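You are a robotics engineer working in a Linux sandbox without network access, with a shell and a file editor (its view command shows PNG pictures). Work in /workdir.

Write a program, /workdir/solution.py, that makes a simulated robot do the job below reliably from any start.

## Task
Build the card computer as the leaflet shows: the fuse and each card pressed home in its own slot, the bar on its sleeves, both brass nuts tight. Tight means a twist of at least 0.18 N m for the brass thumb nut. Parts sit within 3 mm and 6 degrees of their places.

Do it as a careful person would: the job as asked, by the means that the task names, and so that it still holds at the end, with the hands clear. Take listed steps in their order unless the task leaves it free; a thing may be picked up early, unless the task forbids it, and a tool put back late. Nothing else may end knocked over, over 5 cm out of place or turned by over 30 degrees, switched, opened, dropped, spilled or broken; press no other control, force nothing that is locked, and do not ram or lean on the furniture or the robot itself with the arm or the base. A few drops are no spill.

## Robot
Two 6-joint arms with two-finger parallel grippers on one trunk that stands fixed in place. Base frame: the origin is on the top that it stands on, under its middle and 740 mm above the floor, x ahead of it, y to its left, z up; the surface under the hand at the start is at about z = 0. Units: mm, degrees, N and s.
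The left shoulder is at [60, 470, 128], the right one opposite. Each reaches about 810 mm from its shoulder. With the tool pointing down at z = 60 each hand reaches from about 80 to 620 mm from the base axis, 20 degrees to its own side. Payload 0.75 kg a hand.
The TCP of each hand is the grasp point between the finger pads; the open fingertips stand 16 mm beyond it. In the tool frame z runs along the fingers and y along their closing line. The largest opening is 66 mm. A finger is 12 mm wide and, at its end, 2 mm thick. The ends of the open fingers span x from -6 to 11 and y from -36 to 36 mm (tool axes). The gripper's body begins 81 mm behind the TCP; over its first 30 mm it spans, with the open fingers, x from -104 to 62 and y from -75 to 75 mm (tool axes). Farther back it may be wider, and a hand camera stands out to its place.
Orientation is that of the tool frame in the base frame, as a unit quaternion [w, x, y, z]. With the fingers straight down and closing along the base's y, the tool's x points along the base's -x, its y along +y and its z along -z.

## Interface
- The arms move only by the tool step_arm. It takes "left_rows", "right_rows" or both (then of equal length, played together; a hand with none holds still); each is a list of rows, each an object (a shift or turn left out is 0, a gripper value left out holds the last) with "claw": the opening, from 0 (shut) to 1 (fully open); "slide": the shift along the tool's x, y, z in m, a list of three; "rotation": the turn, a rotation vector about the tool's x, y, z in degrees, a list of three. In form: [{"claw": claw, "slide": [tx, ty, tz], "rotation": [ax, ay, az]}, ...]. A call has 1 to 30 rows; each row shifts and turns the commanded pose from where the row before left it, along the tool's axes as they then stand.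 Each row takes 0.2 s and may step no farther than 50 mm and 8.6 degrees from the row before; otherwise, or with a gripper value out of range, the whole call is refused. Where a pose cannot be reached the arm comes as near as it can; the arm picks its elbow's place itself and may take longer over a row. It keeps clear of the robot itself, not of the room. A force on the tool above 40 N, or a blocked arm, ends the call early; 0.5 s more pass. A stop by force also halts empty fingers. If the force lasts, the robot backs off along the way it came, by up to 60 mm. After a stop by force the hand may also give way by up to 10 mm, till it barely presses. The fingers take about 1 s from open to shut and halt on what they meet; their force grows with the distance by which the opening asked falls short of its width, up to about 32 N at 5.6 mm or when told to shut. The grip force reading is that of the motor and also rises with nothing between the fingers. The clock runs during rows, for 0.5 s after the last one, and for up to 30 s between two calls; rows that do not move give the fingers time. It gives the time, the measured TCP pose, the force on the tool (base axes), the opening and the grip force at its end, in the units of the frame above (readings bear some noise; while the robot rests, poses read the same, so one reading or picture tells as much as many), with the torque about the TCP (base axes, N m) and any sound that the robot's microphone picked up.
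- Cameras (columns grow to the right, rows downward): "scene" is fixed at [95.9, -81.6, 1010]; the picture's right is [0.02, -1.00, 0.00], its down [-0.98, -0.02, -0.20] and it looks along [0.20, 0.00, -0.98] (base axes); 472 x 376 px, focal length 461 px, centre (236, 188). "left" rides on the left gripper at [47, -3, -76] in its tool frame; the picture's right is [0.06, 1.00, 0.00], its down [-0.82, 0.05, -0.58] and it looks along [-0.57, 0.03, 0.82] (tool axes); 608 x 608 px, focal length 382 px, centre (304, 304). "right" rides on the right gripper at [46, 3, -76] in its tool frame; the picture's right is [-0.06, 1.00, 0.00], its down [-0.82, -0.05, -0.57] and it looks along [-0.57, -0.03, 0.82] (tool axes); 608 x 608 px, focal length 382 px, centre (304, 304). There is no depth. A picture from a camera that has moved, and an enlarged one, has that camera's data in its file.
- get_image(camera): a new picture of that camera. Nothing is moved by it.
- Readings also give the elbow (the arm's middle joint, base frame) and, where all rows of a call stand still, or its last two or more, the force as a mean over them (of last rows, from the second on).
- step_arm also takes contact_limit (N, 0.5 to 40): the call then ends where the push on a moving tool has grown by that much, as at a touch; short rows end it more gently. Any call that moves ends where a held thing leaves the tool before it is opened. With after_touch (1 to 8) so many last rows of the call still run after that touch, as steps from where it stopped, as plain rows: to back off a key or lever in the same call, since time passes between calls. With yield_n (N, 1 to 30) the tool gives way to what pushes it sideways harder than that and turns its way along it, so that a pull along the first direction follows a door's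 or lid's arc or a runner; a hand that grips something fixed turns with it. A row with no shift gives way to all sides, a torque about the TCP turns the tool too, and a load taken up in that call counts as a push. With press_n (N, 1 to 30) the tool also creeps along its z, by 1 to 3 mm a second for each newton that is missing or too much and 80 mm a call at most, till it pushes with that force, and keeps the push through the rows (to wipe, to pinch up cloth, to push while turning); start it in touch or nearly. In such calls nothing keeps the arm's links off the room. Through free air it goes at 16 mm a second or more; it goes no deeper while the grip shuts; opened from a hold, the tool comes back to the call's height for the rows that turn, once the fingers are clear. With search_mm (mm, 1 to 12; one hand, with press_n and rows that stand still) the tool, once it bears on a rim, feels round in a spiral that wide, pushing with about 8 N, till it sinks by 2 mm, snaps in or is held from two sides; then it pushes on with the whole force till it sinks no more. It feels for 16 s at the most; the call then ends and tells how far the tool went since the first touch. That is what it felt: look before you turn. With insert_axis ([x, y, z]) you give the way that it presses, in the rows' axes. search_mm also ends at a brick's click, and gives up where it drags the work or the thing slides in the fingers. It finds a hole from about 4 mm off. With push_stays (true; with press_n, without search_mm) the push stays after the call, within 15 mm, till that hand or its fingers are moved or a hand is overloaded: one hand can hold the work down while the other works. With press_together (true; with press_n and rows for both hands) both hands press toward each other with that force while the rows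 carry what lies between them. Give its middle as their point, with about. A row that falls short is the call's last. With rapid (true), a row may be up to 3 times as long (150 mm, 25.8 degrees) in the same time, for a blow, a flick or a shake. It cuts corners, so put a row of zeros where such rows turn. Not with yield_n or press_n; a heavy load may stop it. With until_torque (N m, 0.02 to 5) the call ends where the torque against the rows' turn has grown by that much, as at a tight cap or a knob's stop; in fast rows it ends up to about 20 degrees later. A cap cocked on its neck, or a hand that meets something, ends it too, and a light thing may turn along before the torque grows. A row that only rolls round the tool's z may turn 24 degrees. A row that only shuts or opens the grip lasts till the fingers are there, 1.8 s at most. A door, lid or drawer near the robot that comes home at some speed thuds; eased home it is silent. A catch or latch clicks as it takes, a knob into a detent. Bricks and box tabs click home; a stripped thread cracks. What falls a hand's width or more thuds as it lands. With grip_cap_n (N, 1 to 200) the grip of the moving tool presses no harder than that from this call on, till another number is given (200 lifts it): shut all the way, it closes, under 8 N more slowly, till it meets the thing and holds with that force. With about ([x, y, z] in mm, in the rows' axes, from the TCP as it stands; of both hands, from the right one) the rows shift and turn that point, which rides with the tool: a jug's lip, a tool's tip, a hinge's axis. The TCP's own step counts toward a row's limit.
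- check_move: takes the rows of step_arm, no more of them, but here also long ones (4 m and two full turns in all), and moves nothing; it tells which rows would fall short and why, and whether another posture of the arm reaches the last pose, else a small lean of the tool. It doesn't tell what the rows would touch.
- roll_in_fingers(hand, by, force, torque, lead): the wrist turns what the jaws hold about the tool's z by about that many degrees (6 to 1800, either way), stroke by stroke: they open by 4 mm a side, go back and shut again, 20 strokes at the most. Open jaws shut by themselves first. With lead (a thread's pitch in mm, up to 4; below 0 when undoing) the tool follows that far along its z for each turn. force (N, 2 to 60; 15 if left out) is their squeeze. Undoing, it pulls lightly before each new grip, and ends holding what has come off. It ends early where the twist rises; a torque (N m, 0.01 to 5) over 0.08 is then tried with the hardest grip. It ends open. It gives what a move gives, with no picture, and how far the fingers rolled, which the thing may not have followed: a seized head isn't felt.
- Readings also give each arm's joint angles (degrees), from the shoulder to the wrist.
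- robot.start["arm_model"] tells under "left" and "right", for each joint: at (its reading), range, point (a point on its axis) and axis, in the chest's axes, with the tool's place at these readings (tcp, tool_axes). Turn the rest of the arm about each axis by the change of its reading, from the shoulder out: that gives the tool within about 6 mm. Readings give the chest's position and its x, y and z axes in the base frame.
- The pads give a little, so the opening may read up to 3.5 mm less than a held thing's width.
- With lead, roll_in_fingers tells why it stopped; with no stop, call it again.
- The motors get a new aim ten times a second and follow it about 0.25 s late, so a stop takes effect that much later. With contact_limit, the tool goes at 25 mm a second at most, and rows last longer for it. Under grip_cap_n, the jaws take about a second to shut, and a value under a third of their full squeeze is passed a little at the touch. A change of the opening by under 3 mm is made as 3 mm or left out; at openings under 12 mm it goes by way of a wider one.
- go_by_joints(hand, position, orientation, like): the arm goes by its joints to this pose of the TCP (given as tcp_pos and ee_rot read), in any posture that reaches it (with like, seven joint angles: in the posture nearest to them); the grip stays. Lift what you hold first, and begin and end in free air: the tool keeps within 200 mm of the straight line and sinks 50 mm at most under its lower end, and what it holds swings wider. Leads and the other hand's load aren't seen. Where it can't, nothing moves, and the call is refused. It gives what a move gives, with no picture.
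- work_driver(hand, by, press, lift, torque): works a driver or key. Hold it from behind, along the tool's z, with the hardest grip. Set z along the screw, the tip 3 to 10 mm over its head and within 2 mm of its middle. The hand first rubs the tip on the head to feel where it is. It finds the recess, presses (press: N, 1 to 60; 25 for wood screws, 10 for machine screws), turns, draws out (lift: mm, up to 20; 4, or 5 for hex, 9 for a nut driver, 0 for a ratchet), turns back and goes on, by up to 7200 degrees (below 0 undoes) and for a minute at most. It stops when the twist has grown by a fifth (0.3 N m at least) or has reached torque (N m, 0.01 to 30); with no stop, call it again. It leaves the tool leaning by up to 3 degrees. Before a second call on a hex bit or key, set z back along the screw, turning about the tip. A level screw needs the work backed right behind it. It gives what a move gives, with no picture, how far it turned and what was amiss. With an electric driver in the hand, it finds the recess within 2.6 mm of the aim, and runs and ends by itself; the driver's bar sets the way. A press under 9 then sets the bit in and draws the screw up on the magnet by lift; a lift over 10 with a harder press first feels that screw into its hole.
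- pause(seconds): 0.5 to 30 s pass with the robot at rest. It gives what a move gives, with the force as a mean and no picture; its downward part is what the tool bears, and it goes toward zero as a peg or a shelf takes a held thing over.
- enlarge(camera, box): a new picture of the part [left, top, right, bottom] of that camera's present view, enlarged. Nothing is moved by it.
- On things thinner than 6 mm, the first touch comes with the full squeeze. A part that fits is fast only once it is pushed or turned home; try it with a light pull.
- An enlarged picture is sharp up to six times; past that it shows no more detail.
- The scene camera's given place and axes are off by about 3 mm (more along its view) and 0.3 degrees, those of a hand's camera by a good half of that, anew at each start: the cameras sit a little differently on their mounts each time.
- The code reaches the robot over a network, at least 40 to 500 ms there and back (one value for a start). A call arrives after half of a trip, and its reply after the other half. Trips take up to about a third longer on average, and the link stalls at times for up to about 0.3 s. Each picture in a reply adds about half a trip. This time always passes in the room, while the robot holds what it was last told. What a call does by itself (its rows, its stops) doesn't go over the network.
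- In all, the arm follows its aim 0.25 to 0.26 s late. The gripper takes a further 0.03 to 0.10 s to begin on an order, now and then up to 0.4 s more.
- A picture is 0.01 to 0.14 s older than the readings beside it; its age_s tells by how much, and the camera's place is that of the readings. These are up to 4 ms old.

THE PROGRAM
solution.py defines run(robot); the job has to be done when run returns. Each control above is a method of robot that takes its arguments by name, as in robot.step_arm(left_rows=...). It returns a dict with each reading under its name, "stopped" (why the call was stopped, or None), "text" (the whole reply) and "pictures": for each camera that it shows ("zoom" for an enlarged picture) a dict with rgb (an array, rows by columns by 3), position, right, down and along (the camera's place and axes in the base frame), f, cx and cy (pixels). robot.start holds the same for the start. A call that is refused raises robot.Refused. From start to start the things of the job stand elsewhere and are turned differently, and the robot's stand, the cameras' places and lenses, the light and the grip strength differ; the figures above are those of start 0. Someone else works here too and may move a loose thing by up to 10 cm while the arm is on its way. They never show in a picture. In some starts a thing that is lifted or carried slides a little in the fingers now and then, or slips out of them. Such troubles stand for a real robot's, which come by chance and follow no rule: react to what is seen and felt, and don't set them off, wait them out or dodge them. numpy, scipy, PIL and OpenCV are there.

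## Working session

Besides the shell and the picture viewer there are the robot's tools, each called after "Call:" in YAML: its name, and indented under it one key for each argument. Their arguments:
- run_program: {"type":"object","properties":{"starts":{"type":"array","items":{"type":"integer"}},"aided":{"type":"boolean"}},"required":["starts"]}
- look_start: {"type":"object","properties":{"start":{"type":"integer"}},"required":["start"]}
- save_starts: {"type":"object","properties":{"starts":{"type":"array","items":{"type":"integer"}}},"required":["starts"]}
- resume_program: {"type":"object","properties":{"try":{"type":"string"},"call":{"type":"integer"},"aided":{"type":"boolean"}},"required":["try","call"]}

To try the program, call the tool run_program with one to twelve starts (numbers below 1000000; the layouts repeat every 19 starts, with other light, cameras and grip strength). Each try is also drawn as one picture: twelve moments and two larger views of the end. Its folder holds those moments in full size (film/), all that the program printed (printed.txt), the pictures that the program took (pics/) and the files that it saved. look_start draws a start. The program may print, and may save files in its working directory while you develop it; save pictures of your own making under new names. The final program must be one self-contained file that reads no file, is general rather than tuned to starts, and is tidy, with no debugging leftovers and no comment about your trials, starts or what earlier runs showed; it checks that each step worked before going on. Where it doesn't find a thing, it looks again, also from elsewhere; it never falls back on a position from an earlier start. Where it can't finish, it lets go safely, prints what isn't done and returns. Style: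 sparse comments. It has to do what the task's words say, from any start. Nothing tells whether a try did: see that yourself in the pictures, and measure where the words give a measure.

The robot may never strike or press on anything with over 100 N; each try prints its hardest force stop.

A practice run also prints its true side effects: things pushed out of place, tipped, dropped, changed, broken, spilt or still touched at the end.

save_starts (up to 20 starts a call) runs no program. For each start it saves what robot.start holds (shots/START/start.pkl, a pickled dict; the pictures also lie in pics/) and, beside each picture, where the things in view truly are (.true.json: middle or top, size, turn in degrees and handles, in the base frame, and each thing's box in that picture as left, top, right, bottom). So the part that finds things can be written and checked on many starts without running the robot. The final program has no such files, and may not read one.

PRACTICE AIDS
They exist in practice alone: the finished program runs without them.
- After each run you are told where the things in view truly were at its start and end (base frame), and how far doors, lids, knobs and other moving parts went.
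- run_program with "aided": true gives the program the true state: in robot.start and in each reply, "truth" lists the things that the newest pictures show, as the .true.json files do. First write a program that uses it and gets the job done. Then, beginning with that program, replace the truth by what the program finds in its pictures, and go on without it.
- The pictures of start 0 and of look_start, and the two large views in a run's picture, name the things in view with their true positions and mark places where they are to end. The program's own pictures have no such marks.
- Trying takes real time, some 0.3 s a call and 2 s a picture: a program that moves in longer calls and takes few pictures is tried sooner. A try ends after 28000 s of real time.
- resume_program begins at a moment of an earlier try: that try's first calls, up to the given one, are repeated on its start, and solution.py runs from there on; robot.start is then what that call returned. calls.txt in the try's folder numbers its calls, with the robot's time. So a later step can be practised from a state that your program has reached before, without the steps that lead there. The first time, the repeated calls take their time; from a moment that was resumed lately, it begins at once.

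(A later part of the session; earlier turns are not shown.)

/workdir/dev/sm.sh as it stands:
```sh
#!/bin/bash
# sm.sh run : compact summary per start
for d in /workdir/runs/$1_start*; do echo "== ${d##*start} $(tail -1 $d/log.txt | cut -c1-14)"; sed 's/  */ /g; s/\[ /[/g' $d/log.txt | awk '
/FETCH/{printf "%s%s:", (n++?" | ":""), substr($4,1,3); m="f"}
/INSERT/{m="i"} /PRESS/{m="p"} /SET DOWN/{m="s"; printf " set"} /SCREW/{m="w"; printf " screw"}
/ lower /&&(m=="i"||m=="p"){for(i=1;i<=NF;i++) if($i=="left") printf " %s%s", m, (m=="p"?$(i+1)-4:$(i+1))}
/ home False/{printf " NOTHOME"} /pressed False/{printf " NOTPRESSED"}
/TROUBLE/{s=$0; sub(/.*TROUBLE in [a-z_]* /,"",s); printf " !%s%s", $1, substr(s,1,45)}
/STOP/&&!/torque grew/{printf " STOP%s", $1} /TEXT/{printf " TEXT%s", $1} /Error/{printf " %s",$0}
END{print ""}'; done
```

Call:
run_program:
  starts: [88,89,90,91,92,93,94,95,96,97,98,99]

```text
start 88: the program ran to its end; ended at 2222 s after 1047 calls; force stops 0; side effects: none; picture: runs/052_start88/film.png
truly, at the start (base frame, mm): holding bar middle [254.0, -222.0, 18.0], turned -98.0 degrees; spacer sleeve middle [456.0, 122.0, 46.0], turned 104.0 degrees; spacer sleeve middle [467.0, 77.0, 46.0], turned 104.0 degrees; processor card middle [313.0, 95.0, 44.0], turned -88.0 degrees; memory card middle [217.0, 91.0, 44.0], turned -88.0 degrees; program card middle [377.0, 97.0, 44.0], turned -88.0 degrees; video card middle [249.0, 92.0, 44.0], turned -88.0 degrees; sound card middle [345.0, 96.0, 44.0], turned -88.0 degrees; serial card middle [281.0, 93.0, 44.0], turned -88.0 degrees; green blade fuse middle [174.0, -10.0, 4.0], turned 96.0 degrees; brass thumb nut middle [262.0, -11.0, 7.0], turned 139.0 degrees; brass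 thumb nut middle [162.0, -306.0, 7.0], turned -153.0 degrees; black thumb nut middle [335.0, 255.0, 79.0], turned -90.0 degrees; pink bar rest middle [254.0, -222.0, 7.0], turned -98.0 degrees; pink card holder middle [298.0, 94.0, 18.0], turned -88.0 degrees; power supply cover middle [335.0, 313.0, 53.0], turned -90.0 degrees
truly, at the end (base frame, mm): holding bar middle [340.0, -98.0, 94.0], turned -90.0 degrees; spacer sleeve middle [228.0, -98.0, 50.0], turned 39.0 degrees; spacer sleeve middle [452.0, -97.0, 50.0], turned -165.0 degrees; processor card middle [260.0, -97.0, 52.0], turned -90.0 degrees; memory card middle [292.0, -98.0, 52.0], turned -90.0 degrees; program card middle [324.0, -98.0, 52.0], turned -90.0 degrees; video card middle [356.0, -98.0, 52.0], turned -90.0 degrees; sound card middle [388.0, -97.0, 52.0], turned -90.0 degrees; serial card middle [420.0, -97.0, 52.0], turned -90.0 degrees; green blade fuse middle [228.0, -140.0, 30.0], turned 90.0 degrees; brass thumb nut middle [452.0, -97.0, 105.0], turned 52.0 degrees; brass thumb nut middle [228.0, -97.0, 105.0], turned -167.0 degrees; burnt regulator module middle [290.0, 463.0, 29.0], turned -90.0 degrees; power supply cover middle [335.0, 313.0, 53.0], turned -90.0 degrees; pink module holder middle [285.0, 466.0, 11.0], turned -90.0 degrees; red scrap tray middle [405.0, 483.0, 14.0], turned -90.0 degrees
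The computer is built.

start 89: the program ran to its end; ended at 2171 s after 1158 calls; force stops 0; side effects: none; picture: runs/052_start89/film.png
truly, at the start (base frame, mm): holding bar middle [366.0, -252.0, 18.0], turned -73.0 degrees; spacer sleeve middle [456.0, 140.0, 46.0], turned 87.0 degrees; spacer sleeve middle [454.0, 94.0, 46.0], turned 87.0 degrees; processor card middle [318.0, 107.0, 44.0], turned -71.0 degrees; memory card middle [227.0, 76.0, 44.0], turned -71.0 degrees; program card middle [378.0, 128.0, 44.0], turned -71.0 degrees; video card middle [257.0, 87.0, 44.0], turned -71.0 degrees; sound card middle [348.0, 117.0, 44.0], turned -71.0 degrees; serial card middle [287.0, 97.0, 44.0], turned -71.0 degrees; green blade fuse middle [457.0, -27.0, 8.0], turned 166.0 degrees; brass thumb nut middle [121.0, -236.0, 7.0], turned -127.0 degrees; brass thumb nut middle [176.0, -92.0, 7.0], turned 63.0 degrees; black thumb nut middle [335.0, 255.0, 79.0], turned -90.0 degrees; pink card holder middle [304.0, 102.0, 18.0], turned -71.0 degrees; pink peg holder middle [454.0, 90.0, 13.0], turned -93.0 degrees; power supply cover middle [335.0, 313.0, 53.0], turned -90.0 degrees
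truly, at the end (base frame, mm): holding bar middle [340.0, -97.0, 94.0], turned -90.0 degrees; spacer sleeve middle [228.0, -98.0, 50.0], turned -4.0 degrees; spacer sleeve middle [452.0, -98.0, 50.0], turned 173.0 degrees; processor card middle [260.0, -97.0, 52.0], turned -90.0 degrees; memory card middle [292.0, -98.0, 52.0], turned -90.0 degrees; program card middle [324.0, -97.0, 52.0], turned -90.0 degrees; video card middle [356.0, -97.0, 52.0], turned -90.0 degrees; sound card middle [388.0, -97.0, 52.0], turned -90.0 degrees; serial card middle [420.0, -98.0, 52.0], turned -90.0 degrees; green blade fuse middle [228.0, -139.0, 30.0], turned 90.0 degrees; brass thumb nut middle [228.0, -97.0, 105.0], turned -175.0 degrees; brass thumb nut middle [452.0, -97.0, 105.0], turned 26.0 degrees; power supply cover middle [335.0, 313.0, 53.0], turned -90.0 degrees; pink bar rest middle [366.0, -252.0, 7.0], turned -73.0 degrees; joystick cover middle [263.0, -702.0, 24.0], turned -93.0 degrees; pink card holder middle [303.0, 103.0, 18.0], turned -70.0 degrees
The computer is built.

start 90: the program ran to its end; ended at 1793 s after 983 calls; force stops 0; side effects: none; picture: runs/052_start90/film.png
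truly, at the start (base frame, mm): holding bar middle [312.0, -233.0, 18.0], turned -95.0 degrees; spacer sleeve middle [392.0, 194.0, 46.0], turned 78.0 degrees; spacer sleeve middle [383.0, 149.0, 46.0], turned 78.0 degrees; processor card middle [228.0, 57.0, 44.0], turned -79.0 degrees; memory card middle [134.0, 39.0, 44.0], turned -79.0 degrees; program card middle [291.0, 70.0, 44.0], turned -79.0 degrees; video card middle [165.0, 45.0, 44.0], turned -79.0 degrees; sound card middle [260.0, 64.0, 44.0], turned -79.0 degrees; serial card middle [197.0, 51.0, 44.0], turned -79.0 degrees; green blade fuse middle [467.0, -182.0, 4.0], turned 12.0 degrees; brass thumb nut middle [361.0, -314.0, 7.0], turned -30.0 degrees; black thumb nut middle [335.0, 255.0, 79.0], turned -90.0 degrees; pink peg holder middle [382.0, 145.0, 13.0], turned -102.0 degrees; pink card holder middle [214.0, 55.0, 18.0], turned -79.0 degrees; power supply cover middle [335.0, 313.0, 53.0], turned -90.0 degrees; pink bar rest middle [312.0, -233.0, 7.0], turned -95.0 degrees
truly, at the end (base frame, mm): holding bar middle [340.0, -98.0, 94.0], turned -90.0 degrees; spacer sleeve middle [228.0, -98.0, 50.0], turned -41.0 degrees; spacer sleeve middle [452.0, -97.0, 50.0], turned 137.0 degrees; processor card middle [260.0, -98.0, 52.0], turned -90.0 degrees; memory card middle [292.0, -98.0, 52.0], turned -90.0 degrees; program card middle [324.0, -98.0, 52.0], turned -90.0 degrees; video card middle [356.0, -98.0, 52.0], turned -90.0 degrees; sound card middle [388.0, -97.0, 52.0], turned -90.0 degrees; serial card middle [420.0, -97.0, 52.0], turned -90.0 degrees; green blade fuse middle [228.0, -139.0, 30.0], turned 90.0 degrees; brass thumb nut middle [452.0, -98.0, 105.0], turned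 -47.0 degrees; brass thumb nut middle [228.0, -98.0, 105.0], turned 165.0 degrees; black thumb nut middle [335.0, 371.0, 79.0], turned -90.0 degrees; burnt regulator module middle [290.0, 462.0, 29.0], turned -90.0 degrees; power supply cover middle [335.0, 313.0, 53.0], turned -90.0 degrees; black thumb nut middle [335.0, 255.0, 79.0], turned -90.0 degrees
The computer is built.

start 91: the program ran to its end; ended at 2078 s after 1104 calls; force stops 0; side effects: none; picture: runs/052_start91/film.png
truly, at the start (base frame, mm): holding bar middle [311.0, -240.0, 18.0], turned -107.0 degrees; spacer sleeve middle [461.0, 166.0, 46.0], turned 79.0 degrees; spacer sleeve middle [452.0, 121.0, 46.0], turned 79.0 degrees; processor card middle [255.0, 108.0, 44.0], turned -58.0 degrees; memory card middle [174.0, 57.0, 44.0], turned -58.0 degrees; program card middle [309.0, 142.0, 44.0], turned -58.0 degrees; video card middle [201.0, 74.0, 44.0], turned -58.0 degrees; sound card middle [282.0, 125.0, 44.0], turned -58.0 degrees; serial card middle [228.0, 91.0, 44.0], turned -58.0 degrees; green blade fuse middle [465.0, -171.0, 8.0], turned 37.0 degrees; brass thumb nut middle [147.0, -245.0, 7.0], turned 118.0 degrees; brass thumb nut middle [392.0, -343.0, 7.0], turned -110.0 degrees; pink bar rest middle [311.0, -240.0, 7.0], turned -107.0 degrees; pink card holder middle [242.0, 100.0, 18.0], turned -58.0 degrees; black thumb nut middle [335.0, 255.0, 79.0], turned -90.0 degrees; pink peg holder middle [452.0, 117.0, 13.0], turned -101.0 degrees
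truly, at the end (base frame, mm): holding bar middle [339.0, -98.0, 94.0], turned -90.0 degrees; spacer sleeve middle [228.0, -98.0, 50.0], turned -22.0 degrees; spacer sleeve middle [452.0, -97.0, 50.0], turned 169.0 degrees; processor card middle [260.0, -97.0, 52.0], turned -90.0 degrees; memory card middle [292.0, -98.0, 52.0], turned -90.0 degrees; program card middle [324.0, -97.0, 52.0], turned -90.0 degrees; video card middle [356.0, -97.0, 52.0], turned -90.0 degrees; sound card middle [388.0, -97.0, 52.0], turned -90.0 degrees; serial card middle [420.0, -98.0, 52.0], turned -90.0 degrees; green blade fuse middle [228.0, -140.0, 30.0], turned 90.0 degrees; brass thumb nut middle [228.0, -97.0, 105.0], turned 117.0 degrees; brass thumb nut middle [452.0, -97.0, 105.0], turned -168.0 degrees; black thumb nut middle [335.0, 371.0, 79.0], turned -90.0 degrees; power supply cover middle [335.0, 313.0, 53.0], turned -90.0 degrees; black thumb nut middle [335.0, 255.0, 79.0], turned -90.0 degrees; power supply chassis middle [335.0, 313.0, 42.0], turned -90.0 degrees
Trouble: the right arm was stopped on its way (stopped in row 8 (right hand): the held thing left the tool; the commanded pose is now the measured one).
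Trouble: the nut slipped out.
The computer is built.

start 92: the program ran to its end; ended at 2268 s after 1149 calls; force stops 0; side effects: none; picture: runs/052_start92/film.png
truly, at the start (base frame, mm): holding bar middle [336.0, -360.0, 18.0], turned -99.0 degrees; spacer sleeve middle [426.0, 53.0, 46.0], turned 100.0 degrees; spacer sleeve middle [434.0, 8.0, 46.0], turned 100.0 degrees; processor card middle [276.0, -17.0, 44.0], turned -106.0 degrees; memory card middle [184.0, 10.0, 44.0], turned -106.0 degrees; program card middle [338.0, -35.0, 44.0], turned -106.0 degrees; video card middle [215.0, 1.0, 44.0], turned -106.0 degrees; sound card middle [307.0, -26.0, 44.0], turned -106.0 degrees; serial card middle [246.0, -8.0, 44.0], turned -106.0 degrees; green blade fuse middle [452.0, -178.0, 14.0], turned -113.0 degrees; brass thumb nut middle [161.0, -171.0, 7.0], turned -91.0 degrees; brass thumb nut middle [118.0, -303.0, 7.0], turned 145.0 degrees; black thumb nut middle [335.0, 271.0, 79.0], turned -90.0 degrees; red scrap tray middle [405.0, 383.0, 14.0], turned -90.0 degrees; burnt regulator module middle [290.0, 363.0, 29.0], turned -90.0 degrees; pink bar rest middle [336.0, -360.0, 7.0], turned -99.0 degrees
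truly, at the end (base frame, mm): holding bar middle [341.0, -197.0, 94.0], turned -90.0 degrees; spacer sleeve middle [228.0, -197.0, 50.0], turned 29.0 degrees; spacer sleeve middle [452.0, -197.0, 50.0], turned 23.0 degrees; processor card middle [260.0, -197.0, 52.0], turned -90.0 degrees; memory card middle [292.0, -197.0, 52.0], turned -90.0 degrees; program card middle [324.0, -197.0, 52.0], turned -90.0 degrees; video card middle [356.0, -197.0, 52.0], turned -90.0 degrees; sound card middle [388.0, -197.0, 52.0], turned -90.0 degrees; serial card middle [420.0, -197.0, 52.0], turned -90.0 degrees; green blade fuse middle [228.0, -239.0, 31.0], turned 90.0 degrees; brass thumb nut middle [228.0, -197.0, 105.0], turned -167.0 degrees; brass thumb nut middle [452.0, -197.0, 105.0], turned 88.0 degrees; burnt regulator module middle [290.0, 363.0, 29.0], turned -90.0 degrees; black thumb nut middle [335.0, 271.0, 79.0], turned -90.0 degrees; pink module holder middle [285.0, 366.0, 11.0], turned -90.0 degrees; pink bar rest middle [336.0, -360.0, 7.0], turned -99.0 degrees
Trouble: the sound card is not where it was.
Trouble: the fuse is not where it was.
The computer is built.

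start 93: the program ran to its end; ended at 1665 s after 994 calls; force stops 0; side effects: none; picture: runs/052_start93/film.png
truly, at the start (base frame, mm): holding bar middle [337.0, -207.0, 18.0], turned -90.0 degrees; spacer sleeve middle [442.0, 118.0, 46.0], turned 84.0 degrees; spacer sleeve middle [437.0, 72.0, 46.0], turned 84.0 degrees; processor card middle [273.0, 115.0, 44.0], turned -60.0 degrees; memory card middle [190.0, 68.0, 44.0], turned -60.0 degrees; program card middle [329.0, 147.0, 44.0], turned -60.0 degrees; video card middle [217.0, 84.0, 44.0], turned -60.0 degrees; sound card middle [301.0, 131.0, 44.0], turned -60.0 degrees; serial card middle [245.0, 100.0, 44.0], turned -60.0 degrees; green blade fuse middle [185.0, -80.0, 4.0], turned 179.0 degrees; brass thumb nut middle [111.0, -241.0, 7.0], turned 135.0 degrees; brass thumb nut middle [162.0, -186.0, 7.0], turned -122.0 degrees; black thumb nut middle [335.0, 255.0, 79.0], turned -90.0 degrees; pink bar rest middle [337.0, -207.0, 7.0], turned -90.0 degrees; pink card holder middle [260.0, 108.0, 18.0], turned -60.0 degrees; pink peg holder middle [437.0, 68.0, 13.0], turned -96.0 degrees
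truly, at the end (base frame, mm): holding bar middle [341.0, -97.0, 94.0], turned -90.0 degrees; spacer sleeve middle [228.0, -98.0, 50.0], turned 145.0 degrees; spacer sleeve middle [452.0, -97.0, 50.0], turned 23.0 degrees; processor card middle [260.0, -97.0, 52.0], turned -90.0 degrees; memory card middle [292.0, -98.0, 52.0], turned -90.0 degrees; program card middle [324.0, -97.0, 52.0], turned -90.0 degrees; video card middle [356.0, -98.0, 52.0], turned -90.0 degrees; sound card middle [388.0, -97.0, 52.0], turned -90.0 degrees; serial card middle [420.0, -98.0, 52.0], turned -90.0 degrees; green blade fuse middle [228.0, -139.0, 30.0], turned 90.0 degrees; brass thumb nut middle [452.0, -97.0, 105.0], turned 71.0 degrees; brass thumb nut middle [228.0, -97.0, 105.0], turned -168.0 degrees; black thumb nut middle [335.0, 371.0, 79.0], turned -90.0 degrees; burnt regulator module middle [290.0, 463.0, 29.0], turned -90.0 degrees; power supply cover middle [335.0, 313.0, 53.0], turned -90.0 degrees; black thumb nut middle [335.0, 255.0, 79.0], turned -90.0 degrees
The computer is built.

start 94: the program ran to its end; ended at 2082 s after 1136 calls; force stops 0; side effects: none; picture: runs/052_start94/film.png
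truly, at the start (base frame, mm): holding bar middle [271.0, -279.0, 18.0], turned -98.0 degrees; spacer sleeve middle [331.0, 140.0, 46.0], turned 91.0 degrees; spacer sleeve middle [332.0, 94.0, 46.0], turned 91.0 degrees; processor card middle [190.0, 30.0, 44.0], turned -96.0 degrees; memory card middle [95.0, 40.0, 44.0], turned -96.0 degrees; program card middle [254.0, 24.0, 44.0], turned -96.0 degrees; video card middle [127.0, 37.0, 44.0], turned -96.0 degrees; sound card middle [222.0, 27.0, 44.0], turned -96.0 degrees; serial card middle [158.0, 33.0, 44.0], turned -96.0 degrees; green blade fuse middle [385.0, 176.0, 4.0], turned 99.0 degrees; brass thumb nut middle [82.0, -187.0, 7.0], turned -161.0 degrees; brass thumb nut middle [101.0, -77.0, 7.0], turned 34.0 degrees; black thumb nut middle [285.0, 205.0, 79.0], turned -90.0 degrees; pink peg holder middle [332.0, 90.0, 13.0], turned -89.0 degrees; power supply cover middle [285.0, 263.0, 53.0], turned -90.0 degrees; pink bar rest middle [271.0, -279.0, 7.0], turned -98.0 degrees
truly, at the end (base frame, mm): holding bar middle [290.0, -147.0, 94.0], turned -90.0 degrees; spacer sleeve middle [178.0, -148.0, 50.0], turned 66.0 degrees; spacer sleeve middle [402.0, -148.0, 50.0], turned 47.0 degrees; processor card middle [210.0, -147.0, 52.0], turned -90.0 degrees; memory card middle [242.0, -147.0, 52.0], turned -90.0 degrees; program card middle [274.0, -148.0, 52.0], turned -90.0 degrees; video card middle [306.0, -147.0, 52.0], turned -90.0 degrees; sound card middle [338.0, -147.0, 52.0], turned -90.0 degrees; serial card middle [370.0, -147.0, 52.0], turned -90.0 degrees; green blade fuse middle [178.0, -190.0, 30.0], turned 90.0 degrees; brass thumb nut middle [178.0, -147.0, 105.0], turned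 174.0 degrees; brass thumb nut middle [402.0, -148.0, 105.0], turned 42.0 degrees; black thumb nut middle [285.0, 321.0, 79.0], turned -90.0 degrees; power supply cover middle [285.0, 263.0, 53.0], turned -90.0 degrees; black thumb nut middle [285.0, 205.0, 79.0], turned -90.0 degrees; power supply chassis middle [285.0, 263.0, 42.0], turned -90.0 degrees
The computer is built.

start 95: the program ran to its end; ended at 2089 s after 1093 calls; force stops 0; side effects: none; picture: runs/052_start95/film.png
truly, at the start (base frame, mm): holding bar middle [342.0, -220.0, 18.0], turned -92.0 degrees; spacer sleeve middle [456.0, 163.0, 46.0], turned 95.0 degrees; spacer sleeve middle [459.0, 117.0, 46.0], turned 95.0 degrees; processor card middle [327.0, 99.0, 44.0], turned -80.0 degrees; memory card middle [233.0, 83.0, 44.0], turned -80.0 degrees; program card middle [390.0, 110.0, 44.0], turned -80.0 degrees; video card middle [264.0, 88.0, 44.0], turned -80.0 degrees; sound card middle [359.0, 104.0, 44.0], turned -80.0 degrees; serial card middle [296.0, 94.0, 44.0], turned -80.0 degrees; green blade fuse middle [402.0, -18.0, 5.0], turned 1.0 degrees; brass thumb nut middle [102.0, -83.0, 7.0], turned -34.0 degrees; black thumb nut middle [335.0, 255.0, 79.0], turned -90.0 degrees; pink card holder middle [312.0, 97.0, 18.0], turned -80.0 degrees; power supply cover middle [335.0, 313.0, 53.0], turned -90.0 degrees; pink peg holder middle [460.0, 113.0, 13.0], turned -85.0 degrees; pink bar rest middle [342.0, -220.0, 7.0], turned -92.0 degrees
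truly, at the end (base frame, mm): holding bar middle [340.0, -97.0, 94.0], turned -90.0 degrees; spacer sleeve middle [228.0, -98.0, 50.0], turned -30.0 degrees; spacer sleeve middle [452.0, -97.0, 50.0], turned 155.0 degrees; processor card middle [260.0, -97.0, 52.0], turned -90.0 degrees; memory card middle [292.0, -98.0, 52.0], turned -90.0 degrees; program card middle [324.0, -97.0, 52.0], turned -90.0 degrees; video card middle [356.0, -98.0, 52.0], turned -90.0 degrees; sound card middle [388.0, -98.0, 52.0], turned -90.0 degrees; serial card middle [420.0, -98.0, 52.0], turned -90.0 degrees; green blade fuse middle [228.0, -140.0, 30.0], turned 90.0 degrees; brass thumb nut middle [228.0, -98.0, 105.0], turned -79.0 degrees; brass thumb nut middle [452.0, -98.0, 105.0], turned 144.0 degrees; burnt regulator module middle [290.0, 462.0, 29.0], turned -90.0 degrees; power supply cover middle [335.0, 313.0, 53.0], turned -90.0 degrees; pink module holder middle [285.0, 465.0, 11.0], turned -90.0 degrees; power supply chassis middle [335.0, 313.0, 42.0], turned -90.0 degrees
The computer is built.

start 96: the program ran to its end; ended at 1699 s after 1020 calls; force stops 0; side effects: none; picture: runs/052_start96/film.png
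truly, at the start (base frame, mm): holding bar middle [282.0, -267.0, 18.0], turned -89.0 degrees; spacer sleeve middle [382.0, 119.0, 46.0], turned 74.0 degrees; spacer sleeve middle [369.0, 74.0, 46.0], turned 74.0 degrees; processor card middle [231.0, 17.0, 44.0], turned -92.0 degrees; memory card middle [135.0, 20.0, 44.0], turned -92.0 degrees; program card middle [295.0, 14.0, 44.0], turned -92.0 degrees; video card middle [167.0, 19.0, 44.0], turned -92.0 degrees; sound card middle [263.0, 15.0, 44.0], turned -92.0 degrees; serial card middle [199.0, 18.0, 44.0], turned -92.0 degrees; green blade fuse middle [444.0, -149.0, 4.0], turned -174.0 degrees; brass thumb nut middle [420.0, -355.0, 7.0], turned 129.0 degrees; brass thumb nut middle [237.0, -366.0, 7.0], turned 38.0 degrees; black thumb nut middle [285.0, 321.0, 79.0], turned -90.0 degrees; burnt regulator module middle [240.0, 413.0, 29.0], turned -90.0 degrees; red scrap tray middle [355.0, 433.0, 14.0], turned -90.0 degrees; pink module holder middle [235.0, 416.0, 11.0], turned -90.0 degrees
truly, at the end (base frame, mm): holding bar middle [290.0, -147.0, 94.0], turned -90.0 degrees; spacer sleeve middle [178.0, -148.0, 50.0], turned 54.0 degrees; spacer sleeve middle [402.0, -148.0, 50.0], turned 100.0 degrees; processor card middle [210.0, -148.0, 52.0], turned -90.0 degrees; memory card middle [242.0, -147.0, 52.0], turned -90.0 degrees; program card middle [274.0, -148.0, 52.0], turned -90.0 degrees; video card middle [306.0, -147.0, 52.0], turned -90.0 degrees; sound card middle [338.0, -148.0, 52.0], turned -90.0 degrees; serial card middle [370.0, -148.0, 52.0], turned -90.0 degrees; green blade fuse middle [178.0, -189.0, 30.0], turned 90.0 degrees; brass thumb nut middle [178.0, -147.0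, 105.0], turned -121.0 degrees; brass thumb nut middle [402.0, -147.0, 105.0], turned 41.0 degrees; power supply cover middle [285.0, 263.0, 53.0], turned -90.0 degrees; black thumb nut middle [285.0, 205.0, 79.0], turned -90.0 degrees; red scrap tray middle [355.0, 433.0, 14.0], turned -90.0 degrees; pink bar rest middle [282.0, -267.0, 7.0], turned -89.0 degrees
Trouble: the nut is not where it was.
The computer is built.

start 97: the program ran to its end; ended at 1747 s after 1006 calls; force stops 0; side effects: none; picture: runs/052_start97/film.png
truly, at the start (base frame, mm): holding bar middle [286.0, -262.0, 18.0], turned -98.0 degrees; spacer sleeve middle [436.0, 133.0, 46.0], turned 79.0 degrees; spacer sleeve middle [427.0, 88.0, 46.0], turned 79.0 degrees; processor card middle [289.0, 90.0, 44.0], turned -102.0 degrees; memory card middle [195.0, 110.0, 44.0], turned -102.0 degrees; program card middle [352.0, 78.0, 44.0], turned -102.0 degrees; video card middle [226.0, 103.0, 44.0], turned -102.0 degrees; sound card middle [320.0, 84.0, 44.0], turned -102.0 degrees; serial card middle [258.0, 97.0, 44.0], turned -102.0 degrees; green blade fuse middle [217.0, -183.0, 4.0], turned 0.0 degrees; brass thumb nut middle [134.0, -161.0, 7.0], turned 100.0 degrees; brass thumb nut middle [161.0, -51.0, 7.0], turned -51.0 degrees; pink card holder middle [274.0, 93.0, 18.0], turned -102.0 degrees; pink peg holder middle [426.0, 84.0, 13.0], turned -101.0 degrees; black thumb nut middle [335.0, 255.0, 79.0], turned -90.0 degrees; pink bar rest middle [286.0, -262.0, 7.0], turned -98.0 degrees
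truly, at the end (base frame, mm): holding bar middle [341.0, -97.0, 94.0], turned -90.0 degrees; spacer sleeve middle [228.0, -98.0, 50.0], turned -31.0 degrees; spacer sleeve middle [453.0, -98.0, 50.0], turned 154.0 degrees; processor card middle [260.0, -97.0, 52.0], turned -90.0 degrees; memory card middle [292.0, -97.0, 52.0], turned -90.0 degrees; program card middle [324.0, -97.0, 52.0], turned -90.0 degrees; video card middle [356.0, -98.0, 52.0], turned -90.0 degrees; sound card middle [388.0, -97.0, 52.0], turned -90.0 degrees; serial card middle [420.0, -97.0, 52.0], turned -90.0 degrees; green blade fuse middle [228.0, -140.0, 30.0], turned 90.0 degrees; brass thumb nut middle [228.0, -98.0, 105.0], turned 86.0 degrees; brass thumb nut middle [452.0, -98.0, 105.0], turned -138.0 degrees; burnt regulator module middle [290.0, 462.0, 29.0], turned -90.0 degrees; power supply cover middle [335.0, 313.0, 53.0], turned -90.0 degrees; black thumb nut middle [335.0, 255.0, 79.0], turned -90.0 degrees; pink module holder middle [285.0, 465.0, 11.0], turned -90.0 degrees
Trouble: the nut is not where it was.
The computer is built.

start 98: the program ran to its end; ended at 2109 s after 1156 calls; force stops 0; side effects: none; picture: runs/052_start98/film.png
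truly, at the start (base frame, mm): holding bar middle [265.0, -229.0, 18.0], turned -101.0 degrees; spacer sleeve middle [440.0, 161.0, 46.0], turned 107.0 degrees; spacer sleeve middle [454.0, 117.0, 46.0], turned 107.0 degrees; processor card middle [315.0, 86.0, 44.0], turned -94.0 degrees; memory card middle [219.0, 93.0, 44.0], turned -94.0 degrees; program card middle [379.0, 81.0, 44.0], turned -94.0 degrees; video card middle [251.0, 91.0, 44.0], turned -94.0 degrees; sound card middle [347.0, 84.0, 44.0], turned -94.0 degrees; serial card middle [283.0, 89.0, 44.0], turned -94.0 degrees; green blade fuse middle [470.0, 225.0, 4.0], turned 41.0 degrees; brass thumb nut middle [427.0, -343.0, 7.0], turned -11.0 degrees; brass thumb nut middle [362.0, -336.0, 7.0], turned 25.0 degrees; black thumb nut middle [335.0, 255.0, 79.0], turned -90.0 degrees; power supply cover middle [335.0, 313.0, 53.0], turned -90.0 degrees; black thumb nut middle [335.0, 371.0, 79.0], turned -90.0 degrees; pink card holder middle [300.0, 87.0, 18.0], turned -94.0 degrees
truly, at the end (base frame, mm): holding bar middle [339.0, -98.0, 94.0], turned -90.0 degrees; spacer sleeve middle [228.0, -97.0, 50.0], turned 3.0 degrees; spacer sleeve middle [452.0, -97.0, 50.0], turned -176.0 degrees; processor card middle [260.0, -97.0, 52.0], turned -90.0 degrees; memory card middle [292.0, -97.0, 52.0], turned -90.0 degrees; program card middle [324.0, -97.0, 52.0], turned -90.0 degrees; video card middle [356.0, -97.0, 52.0], turned -90.0 degrees; sound card middle [388.0, -97.0, 52.0], turned -90.0 degrees; serial card middle [420.0, -97.0, 52.0], turned -90.0 degrees; green blade fuse middle [228.0, -140.0, 30.0], turned 90.0 degrees; brass thumb nut middle [228.0, -97.0, 105.0], turned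 12.0 degrees; brass thumb nut middle [452.0, -97.0, 105.0], turned -107.0 degrees; black thumb nut middle [335.0, 371.0, 79.0], turned -90.0 degrees; burnt regulator module middle [290.0, 463.0, 29.0], turned -90.0 degrees; power supply cover middle [335.0, 313.0, 53.0], turned -90.0 degrees; black thumb nut middle [335.0, 255.0, 79.0], turned -90.0 degrees
The computer is built.

start 99: the program ran to its end; ended at 1668 s after 1031 calls; force stops 0; side effects: none; picture: runs/052_start99/film.png
truly, at the start (base frame, mm): holding bar middle [291.0, -296.0, 18.0], turned -93.0 degrees; spacer sleeve middle [399.0, 63.0, 46.0], turned 92.0 degrees; spacer sleeve middle [401.0, 18.0, 46.0], turned 92.0 degrees; processor card middle [286.0, 27.0, 44.0], turned -90.0 degrees; memory card middle [190.0, 26.0, 44.0], turned -90.0 degrees; program card middle [350.0, 27.0, 44.0], turned -90.0 degrees; video card middle [222.0, 26.0, 44.0], turned -90.0 degrees; sound card middle [318.0, 27.0, 44.0], turned -90.0 degrees; serial card middle [254.0, 26.0, 44.0], turned -90.0 degrees; green blade fuse middle [96.0, -46.0, 4.0], turned 127.0 degrees; brass thumb nut middle [82.0, -187.0, 7.0], turned -146.0 degrees; brass thumb nut middle [141.0, -370.0, 7.0], turned 73.0 degrees; red scrap tray middle [355.0, 432.0, 14.0], turned -90.0 degrees; pink bar rest middle [291.0, -296.0, 7.0], turned -93.0 degrees; power supply leaflet middle [564.0, 312.0, 133.0], turned -90.0 degrees; computer leaflet middle [538.0, -177.0, 133.0], turned -89.0 degrees
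truly, at the end (base frame, mm): holding bar middle [291.0, -147.0, 94.0], turned -90.0 degrees; spacer sleeve middle [178.0, -147.0, 50.0], turned 97.0 degrees; spacer sleeve middle [402.0, -147.0, 50.0], turned 26.0 degrees; processor card middle [210.0, -148.0, 52.0], turned -90.0 degrees; memory card middle [242.0, -147.0, 52.0], turned -90.0 degrees; program card middle [274.0, -148.0, 52.0], turned -90.0 degrees; video card middle [306.0, -148.0, 52.0], turned -90.0 degrees; sound card middle [338.0, -148.0, 52.0], turned -90.0 degrees; serial card middle [370.0, -148.0, 52.0], turned -90.0 degrees; green blade fuse middle [178.0, -189.0, 30.0], turned 90.0 degrees; brass thumb nut middle [402.0, -148.0, 105.0], turned 155.0 degrees; brass thumb nut middle [178.0, -148.0, 105.0], turned 24.0 degrees; power supply cover middle [285.0, 263.0, 53.0], turned -90.0 degrees; black thumb nut middle [285.0, 205.0, 79.0], turned -90.0 degrees; pink bar rest middle [291.0, -296.0, 7.0], turned -93.0 degrees; joystick cover middle [213.0, -752.0, 24.0], turned -93.0 degrees
The computer is built.
```

```bash
cd /workdir; cp -r src keep/src_052; dev/sm.sh 052 | cut -c1-620; for d in runs/052_start*; do echo -n "${d##*start}: "; grep -E ' roll |home True' $d/log.txt | sed 's/  */ /g' | awk '/ roll /{for(i=1;i<=NF;i++) if($i=="T"){a=b;b=c;c=e;e=$(i+1)}; n++} /home True/&&n{printf "[%s %s %s %s n=%d] ",a,b,c,e,n; n=0} END{print ""}'; done
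```

```text
== 88 [1047 2222s] E
nut: set | vid: i0.2 p-0.6 | sou: i-0.5 p-0.6 | ser: i-0.7 p-0.4 | pro: i-0.1 p-0.4 | mem: i0.5 p-0.2 | pro: i0.7 p-0.5 | fus: set | fus: i-0.8 p-0.5 | sle: i-0.8 | sle: i0.3 | bar: i-0.0 | nut: i5.4 screw | nut: i4.9 screw
== 89 [1158 2171s] E
fus: set | vid: i0.0 p-0.4 | sou: i-0.5 p-0.2 | ser: i-0.3 p-0.4 | pro: i-0.3 p-0.1 | mem: i0.4 p-0.6 | pro: i-0.1 p-0.3 | fus: i-0.5 p-0.6 | sle: i99.7 i99.0 i-0.1 | sle: i0.1 | bar: i-0.0 | nut: set | nut: i5.2 screw | nut: i5.5 screw
== 90 [983 1793s] EN
vid: i-0.8 p-0.3 | sou: i-0.5 p-0.3 | ser: i-0.4 p-0.2 | pro: i-0.3 p-0.2 | mem: i0.1 p-0.2 | pro: i0.2 p-0.2 | fus: set | fus: i-0.7 p-0.4 | sle: i-0.2 | sle: i0.3 | bar: i0.1 | nut: i4.9 screw | nut: i4.0 screw
== 91 [1104 2078s] E
fus: set | vid: STOP[97 ![97the right arm was stopped on its way (stopped p-0.6 | sou: i-0.7 p-0.8 | ser: i-0.5 p-0.8 | pro: i0.4 p-0.6 | mem: i-0.4 p-1 | pro: i-3.2 p-0.8 | fus: i-0.2 p-0.9 | sle: i-0.1 | sle: i99.7 i0.3 | bar: i-0.0 | nut: STOP[862 ![862the nut slipped out | nut: i5.0 screw | nut: i5.1 screw
== 92 [1149 2268s] E
fus: set | vid: i0.1 p-0.1 | sou: ![149the sound card is not where it was | sou: i-0.3 p-0.3 | ser: i0.1 p-0.1 | pro: i-0.2 p-0.5 | mem: i-0.3 p-0.2 | pro: i-0.5 p-0.5 | fus: ![576the fuse is not where it was | fus: set | fus: i0.4 p-0.7 | sle: i99.7 i-0.2 | sle: i0.2 | bar: i2.6 i-0.3 | nut: i4.8 screw | nut: i4.0 screw
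== 93 [994 1665s] EN
vid: i-0.1 p-0.3 | sou: i-0.2 p-0.1 | ser: i0.1 p-0.2 | pro: i-0.0 p0 | mem: i0.3 p-0.1 | pro: i0.2 p-0.1 | fus: i-0.4 p-0.5 | sle: i0.1 | sle: i-0.1 | bar: i-0.2 | nut: i5.4 screw | nut: i5.2 screw
== 94 [1136 2082s] E
vid: i0.1 p0 | sou: i-0.6 p-0.2 | ser: i-0.3 p-0.3 | pro: i0.4 p-0.2 | mem: i0.4 p-0.1 | pro: i0.2 p-0.1 | fus: set | fus: set | fus: i0.4 i11.1 i-1.2 p-0.5 | sle: i0.3 | sle: i0.0 | bar: i0.3 | nut: i5.0 screw | nut: i4.9 screw
== 95 [1093 2088s] E
fus: set | vid: i-0.3 p-0.8 | sou: i-0.7 p-0.5 | ser: i-0.3 p-0.6 | pro: i0.1 p-0.4 | mem: i0.2 p-0.3 | pro: i13.0 i0.5 p-0.2 | fus: i5.6 p-0.9 | sle: i0.2 | sle: i0.0 | bar: i0.3 | nut: i5.5 screw | nut: i4.9 screw
== 96 [1020 1699s] E
vid: i0.2 p-0.1 | sou: i-0.2 p-0.2 | ser: i0.1 p-0.1 | pro: i0.0 p-0.4 | mem: i-0.4 p-0.4 | pro: i0.1 p-0.5 | fus: set | fus: i-0.0 p-0.7 | sle: i0.2 | sle: i0.2 | bar: i-0.0 | nut: ![786the nut is not where it was | nut: i5.1 screw | nut: i4.3 screw
== 97 [1006 1747s] E
vid: i-0.2 p-0.9 | sou: i-0.3 p-0.8 | ser: i0.1 p-0.6 | pro: i-0.0 p-0.9 | mem: i-0.2 p-0.6 | pro: i0.4 p-0.6 | fus: i0.3 p-0.9 | sle: i0.2 | sle: i0.6 | bar: i0.4 | nut: i5.5 screw | nut: ![871the nut is not where it was | nut: i5.3 screw
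== 98 [1156 2109s] E
vid: i-0.2 p0.3 | sou: i6.0 p0.1 | ser: i-0.1 p0.2 | pro: i0.3 p0 | mem: i0.5 p0.1 | pro: i27.5 i-0.2 p0.2 | fus: set | fus: i-0.5 p-0.4 | sle: i-0.2 | sle: i0.0 | bar: i-0.7 | nut: i5.3 screw | nut: i10.3 i10.4 i10.9 i5.4 screw
== 99 [1031 1668s] E
vid: i0.4 p0 | sou: i0.1 p-0.1 | ser: i0.1 p-0.1 | pro: i0.1 p-0.1 | mem: i0.2 p-0.2 | pro: i0.2 p-0.2 | fus: set | fus: i-0.1 p-0.4 | sle: i0.2 | sle: i-0.1 | bar: i-0.1 | nut: i5.3 screw | nut: set | nut: i3.8 screw
88: [0.38 0.31 0.37 0.37 n=24] [0.29 0.29 0.33 0.37 n=21] 
89: [0.34 0.27 0.38 0.37 n=23] [0.30 0.41 0.32 0.38 n=43] 
90: [0.33 0.31 0.33 0.34 n=24] [0.35 0.31 0.35 0.38 n=25] 
91: [0.34 0.31 0.40 0.43 n=22] [0.32 0.31 0.33 0.39 n=24] 
92: [0.30 0.24 0.37 0.33 n=25] [0.29 0.32 0.37 0.36 n=21] 
93: [0.33 0.32 0.36 0.33 n=24] [0.32 0.30 0.34 0.34 n=25] 
94: [0.28 0.30 0.34 0.33 n=23] [0.30 0.32 0.33 0.34 n=22] 
95: [0.28 0.30 0.34 0.33 n=24] [0.34 0.31 0.39 0.34 n=28] 
96: [0.25 0.26 0.35 0.37 n=22] [0.12 0.30 0.37 0.39 n=21] 
97: [0.33 0.30 0.36 0.33 n=24] [0.30 0.26 0.34 0.34 n=21] 
98: [0.28 0.23 0.33 0.37 n=22] [0.30 0.32 0.35 0.33 n=26] 
99: [-0.13 0.28 0.33 0.36 n=42] [0.30 0.26 0.36 0.36 n=21] 
```

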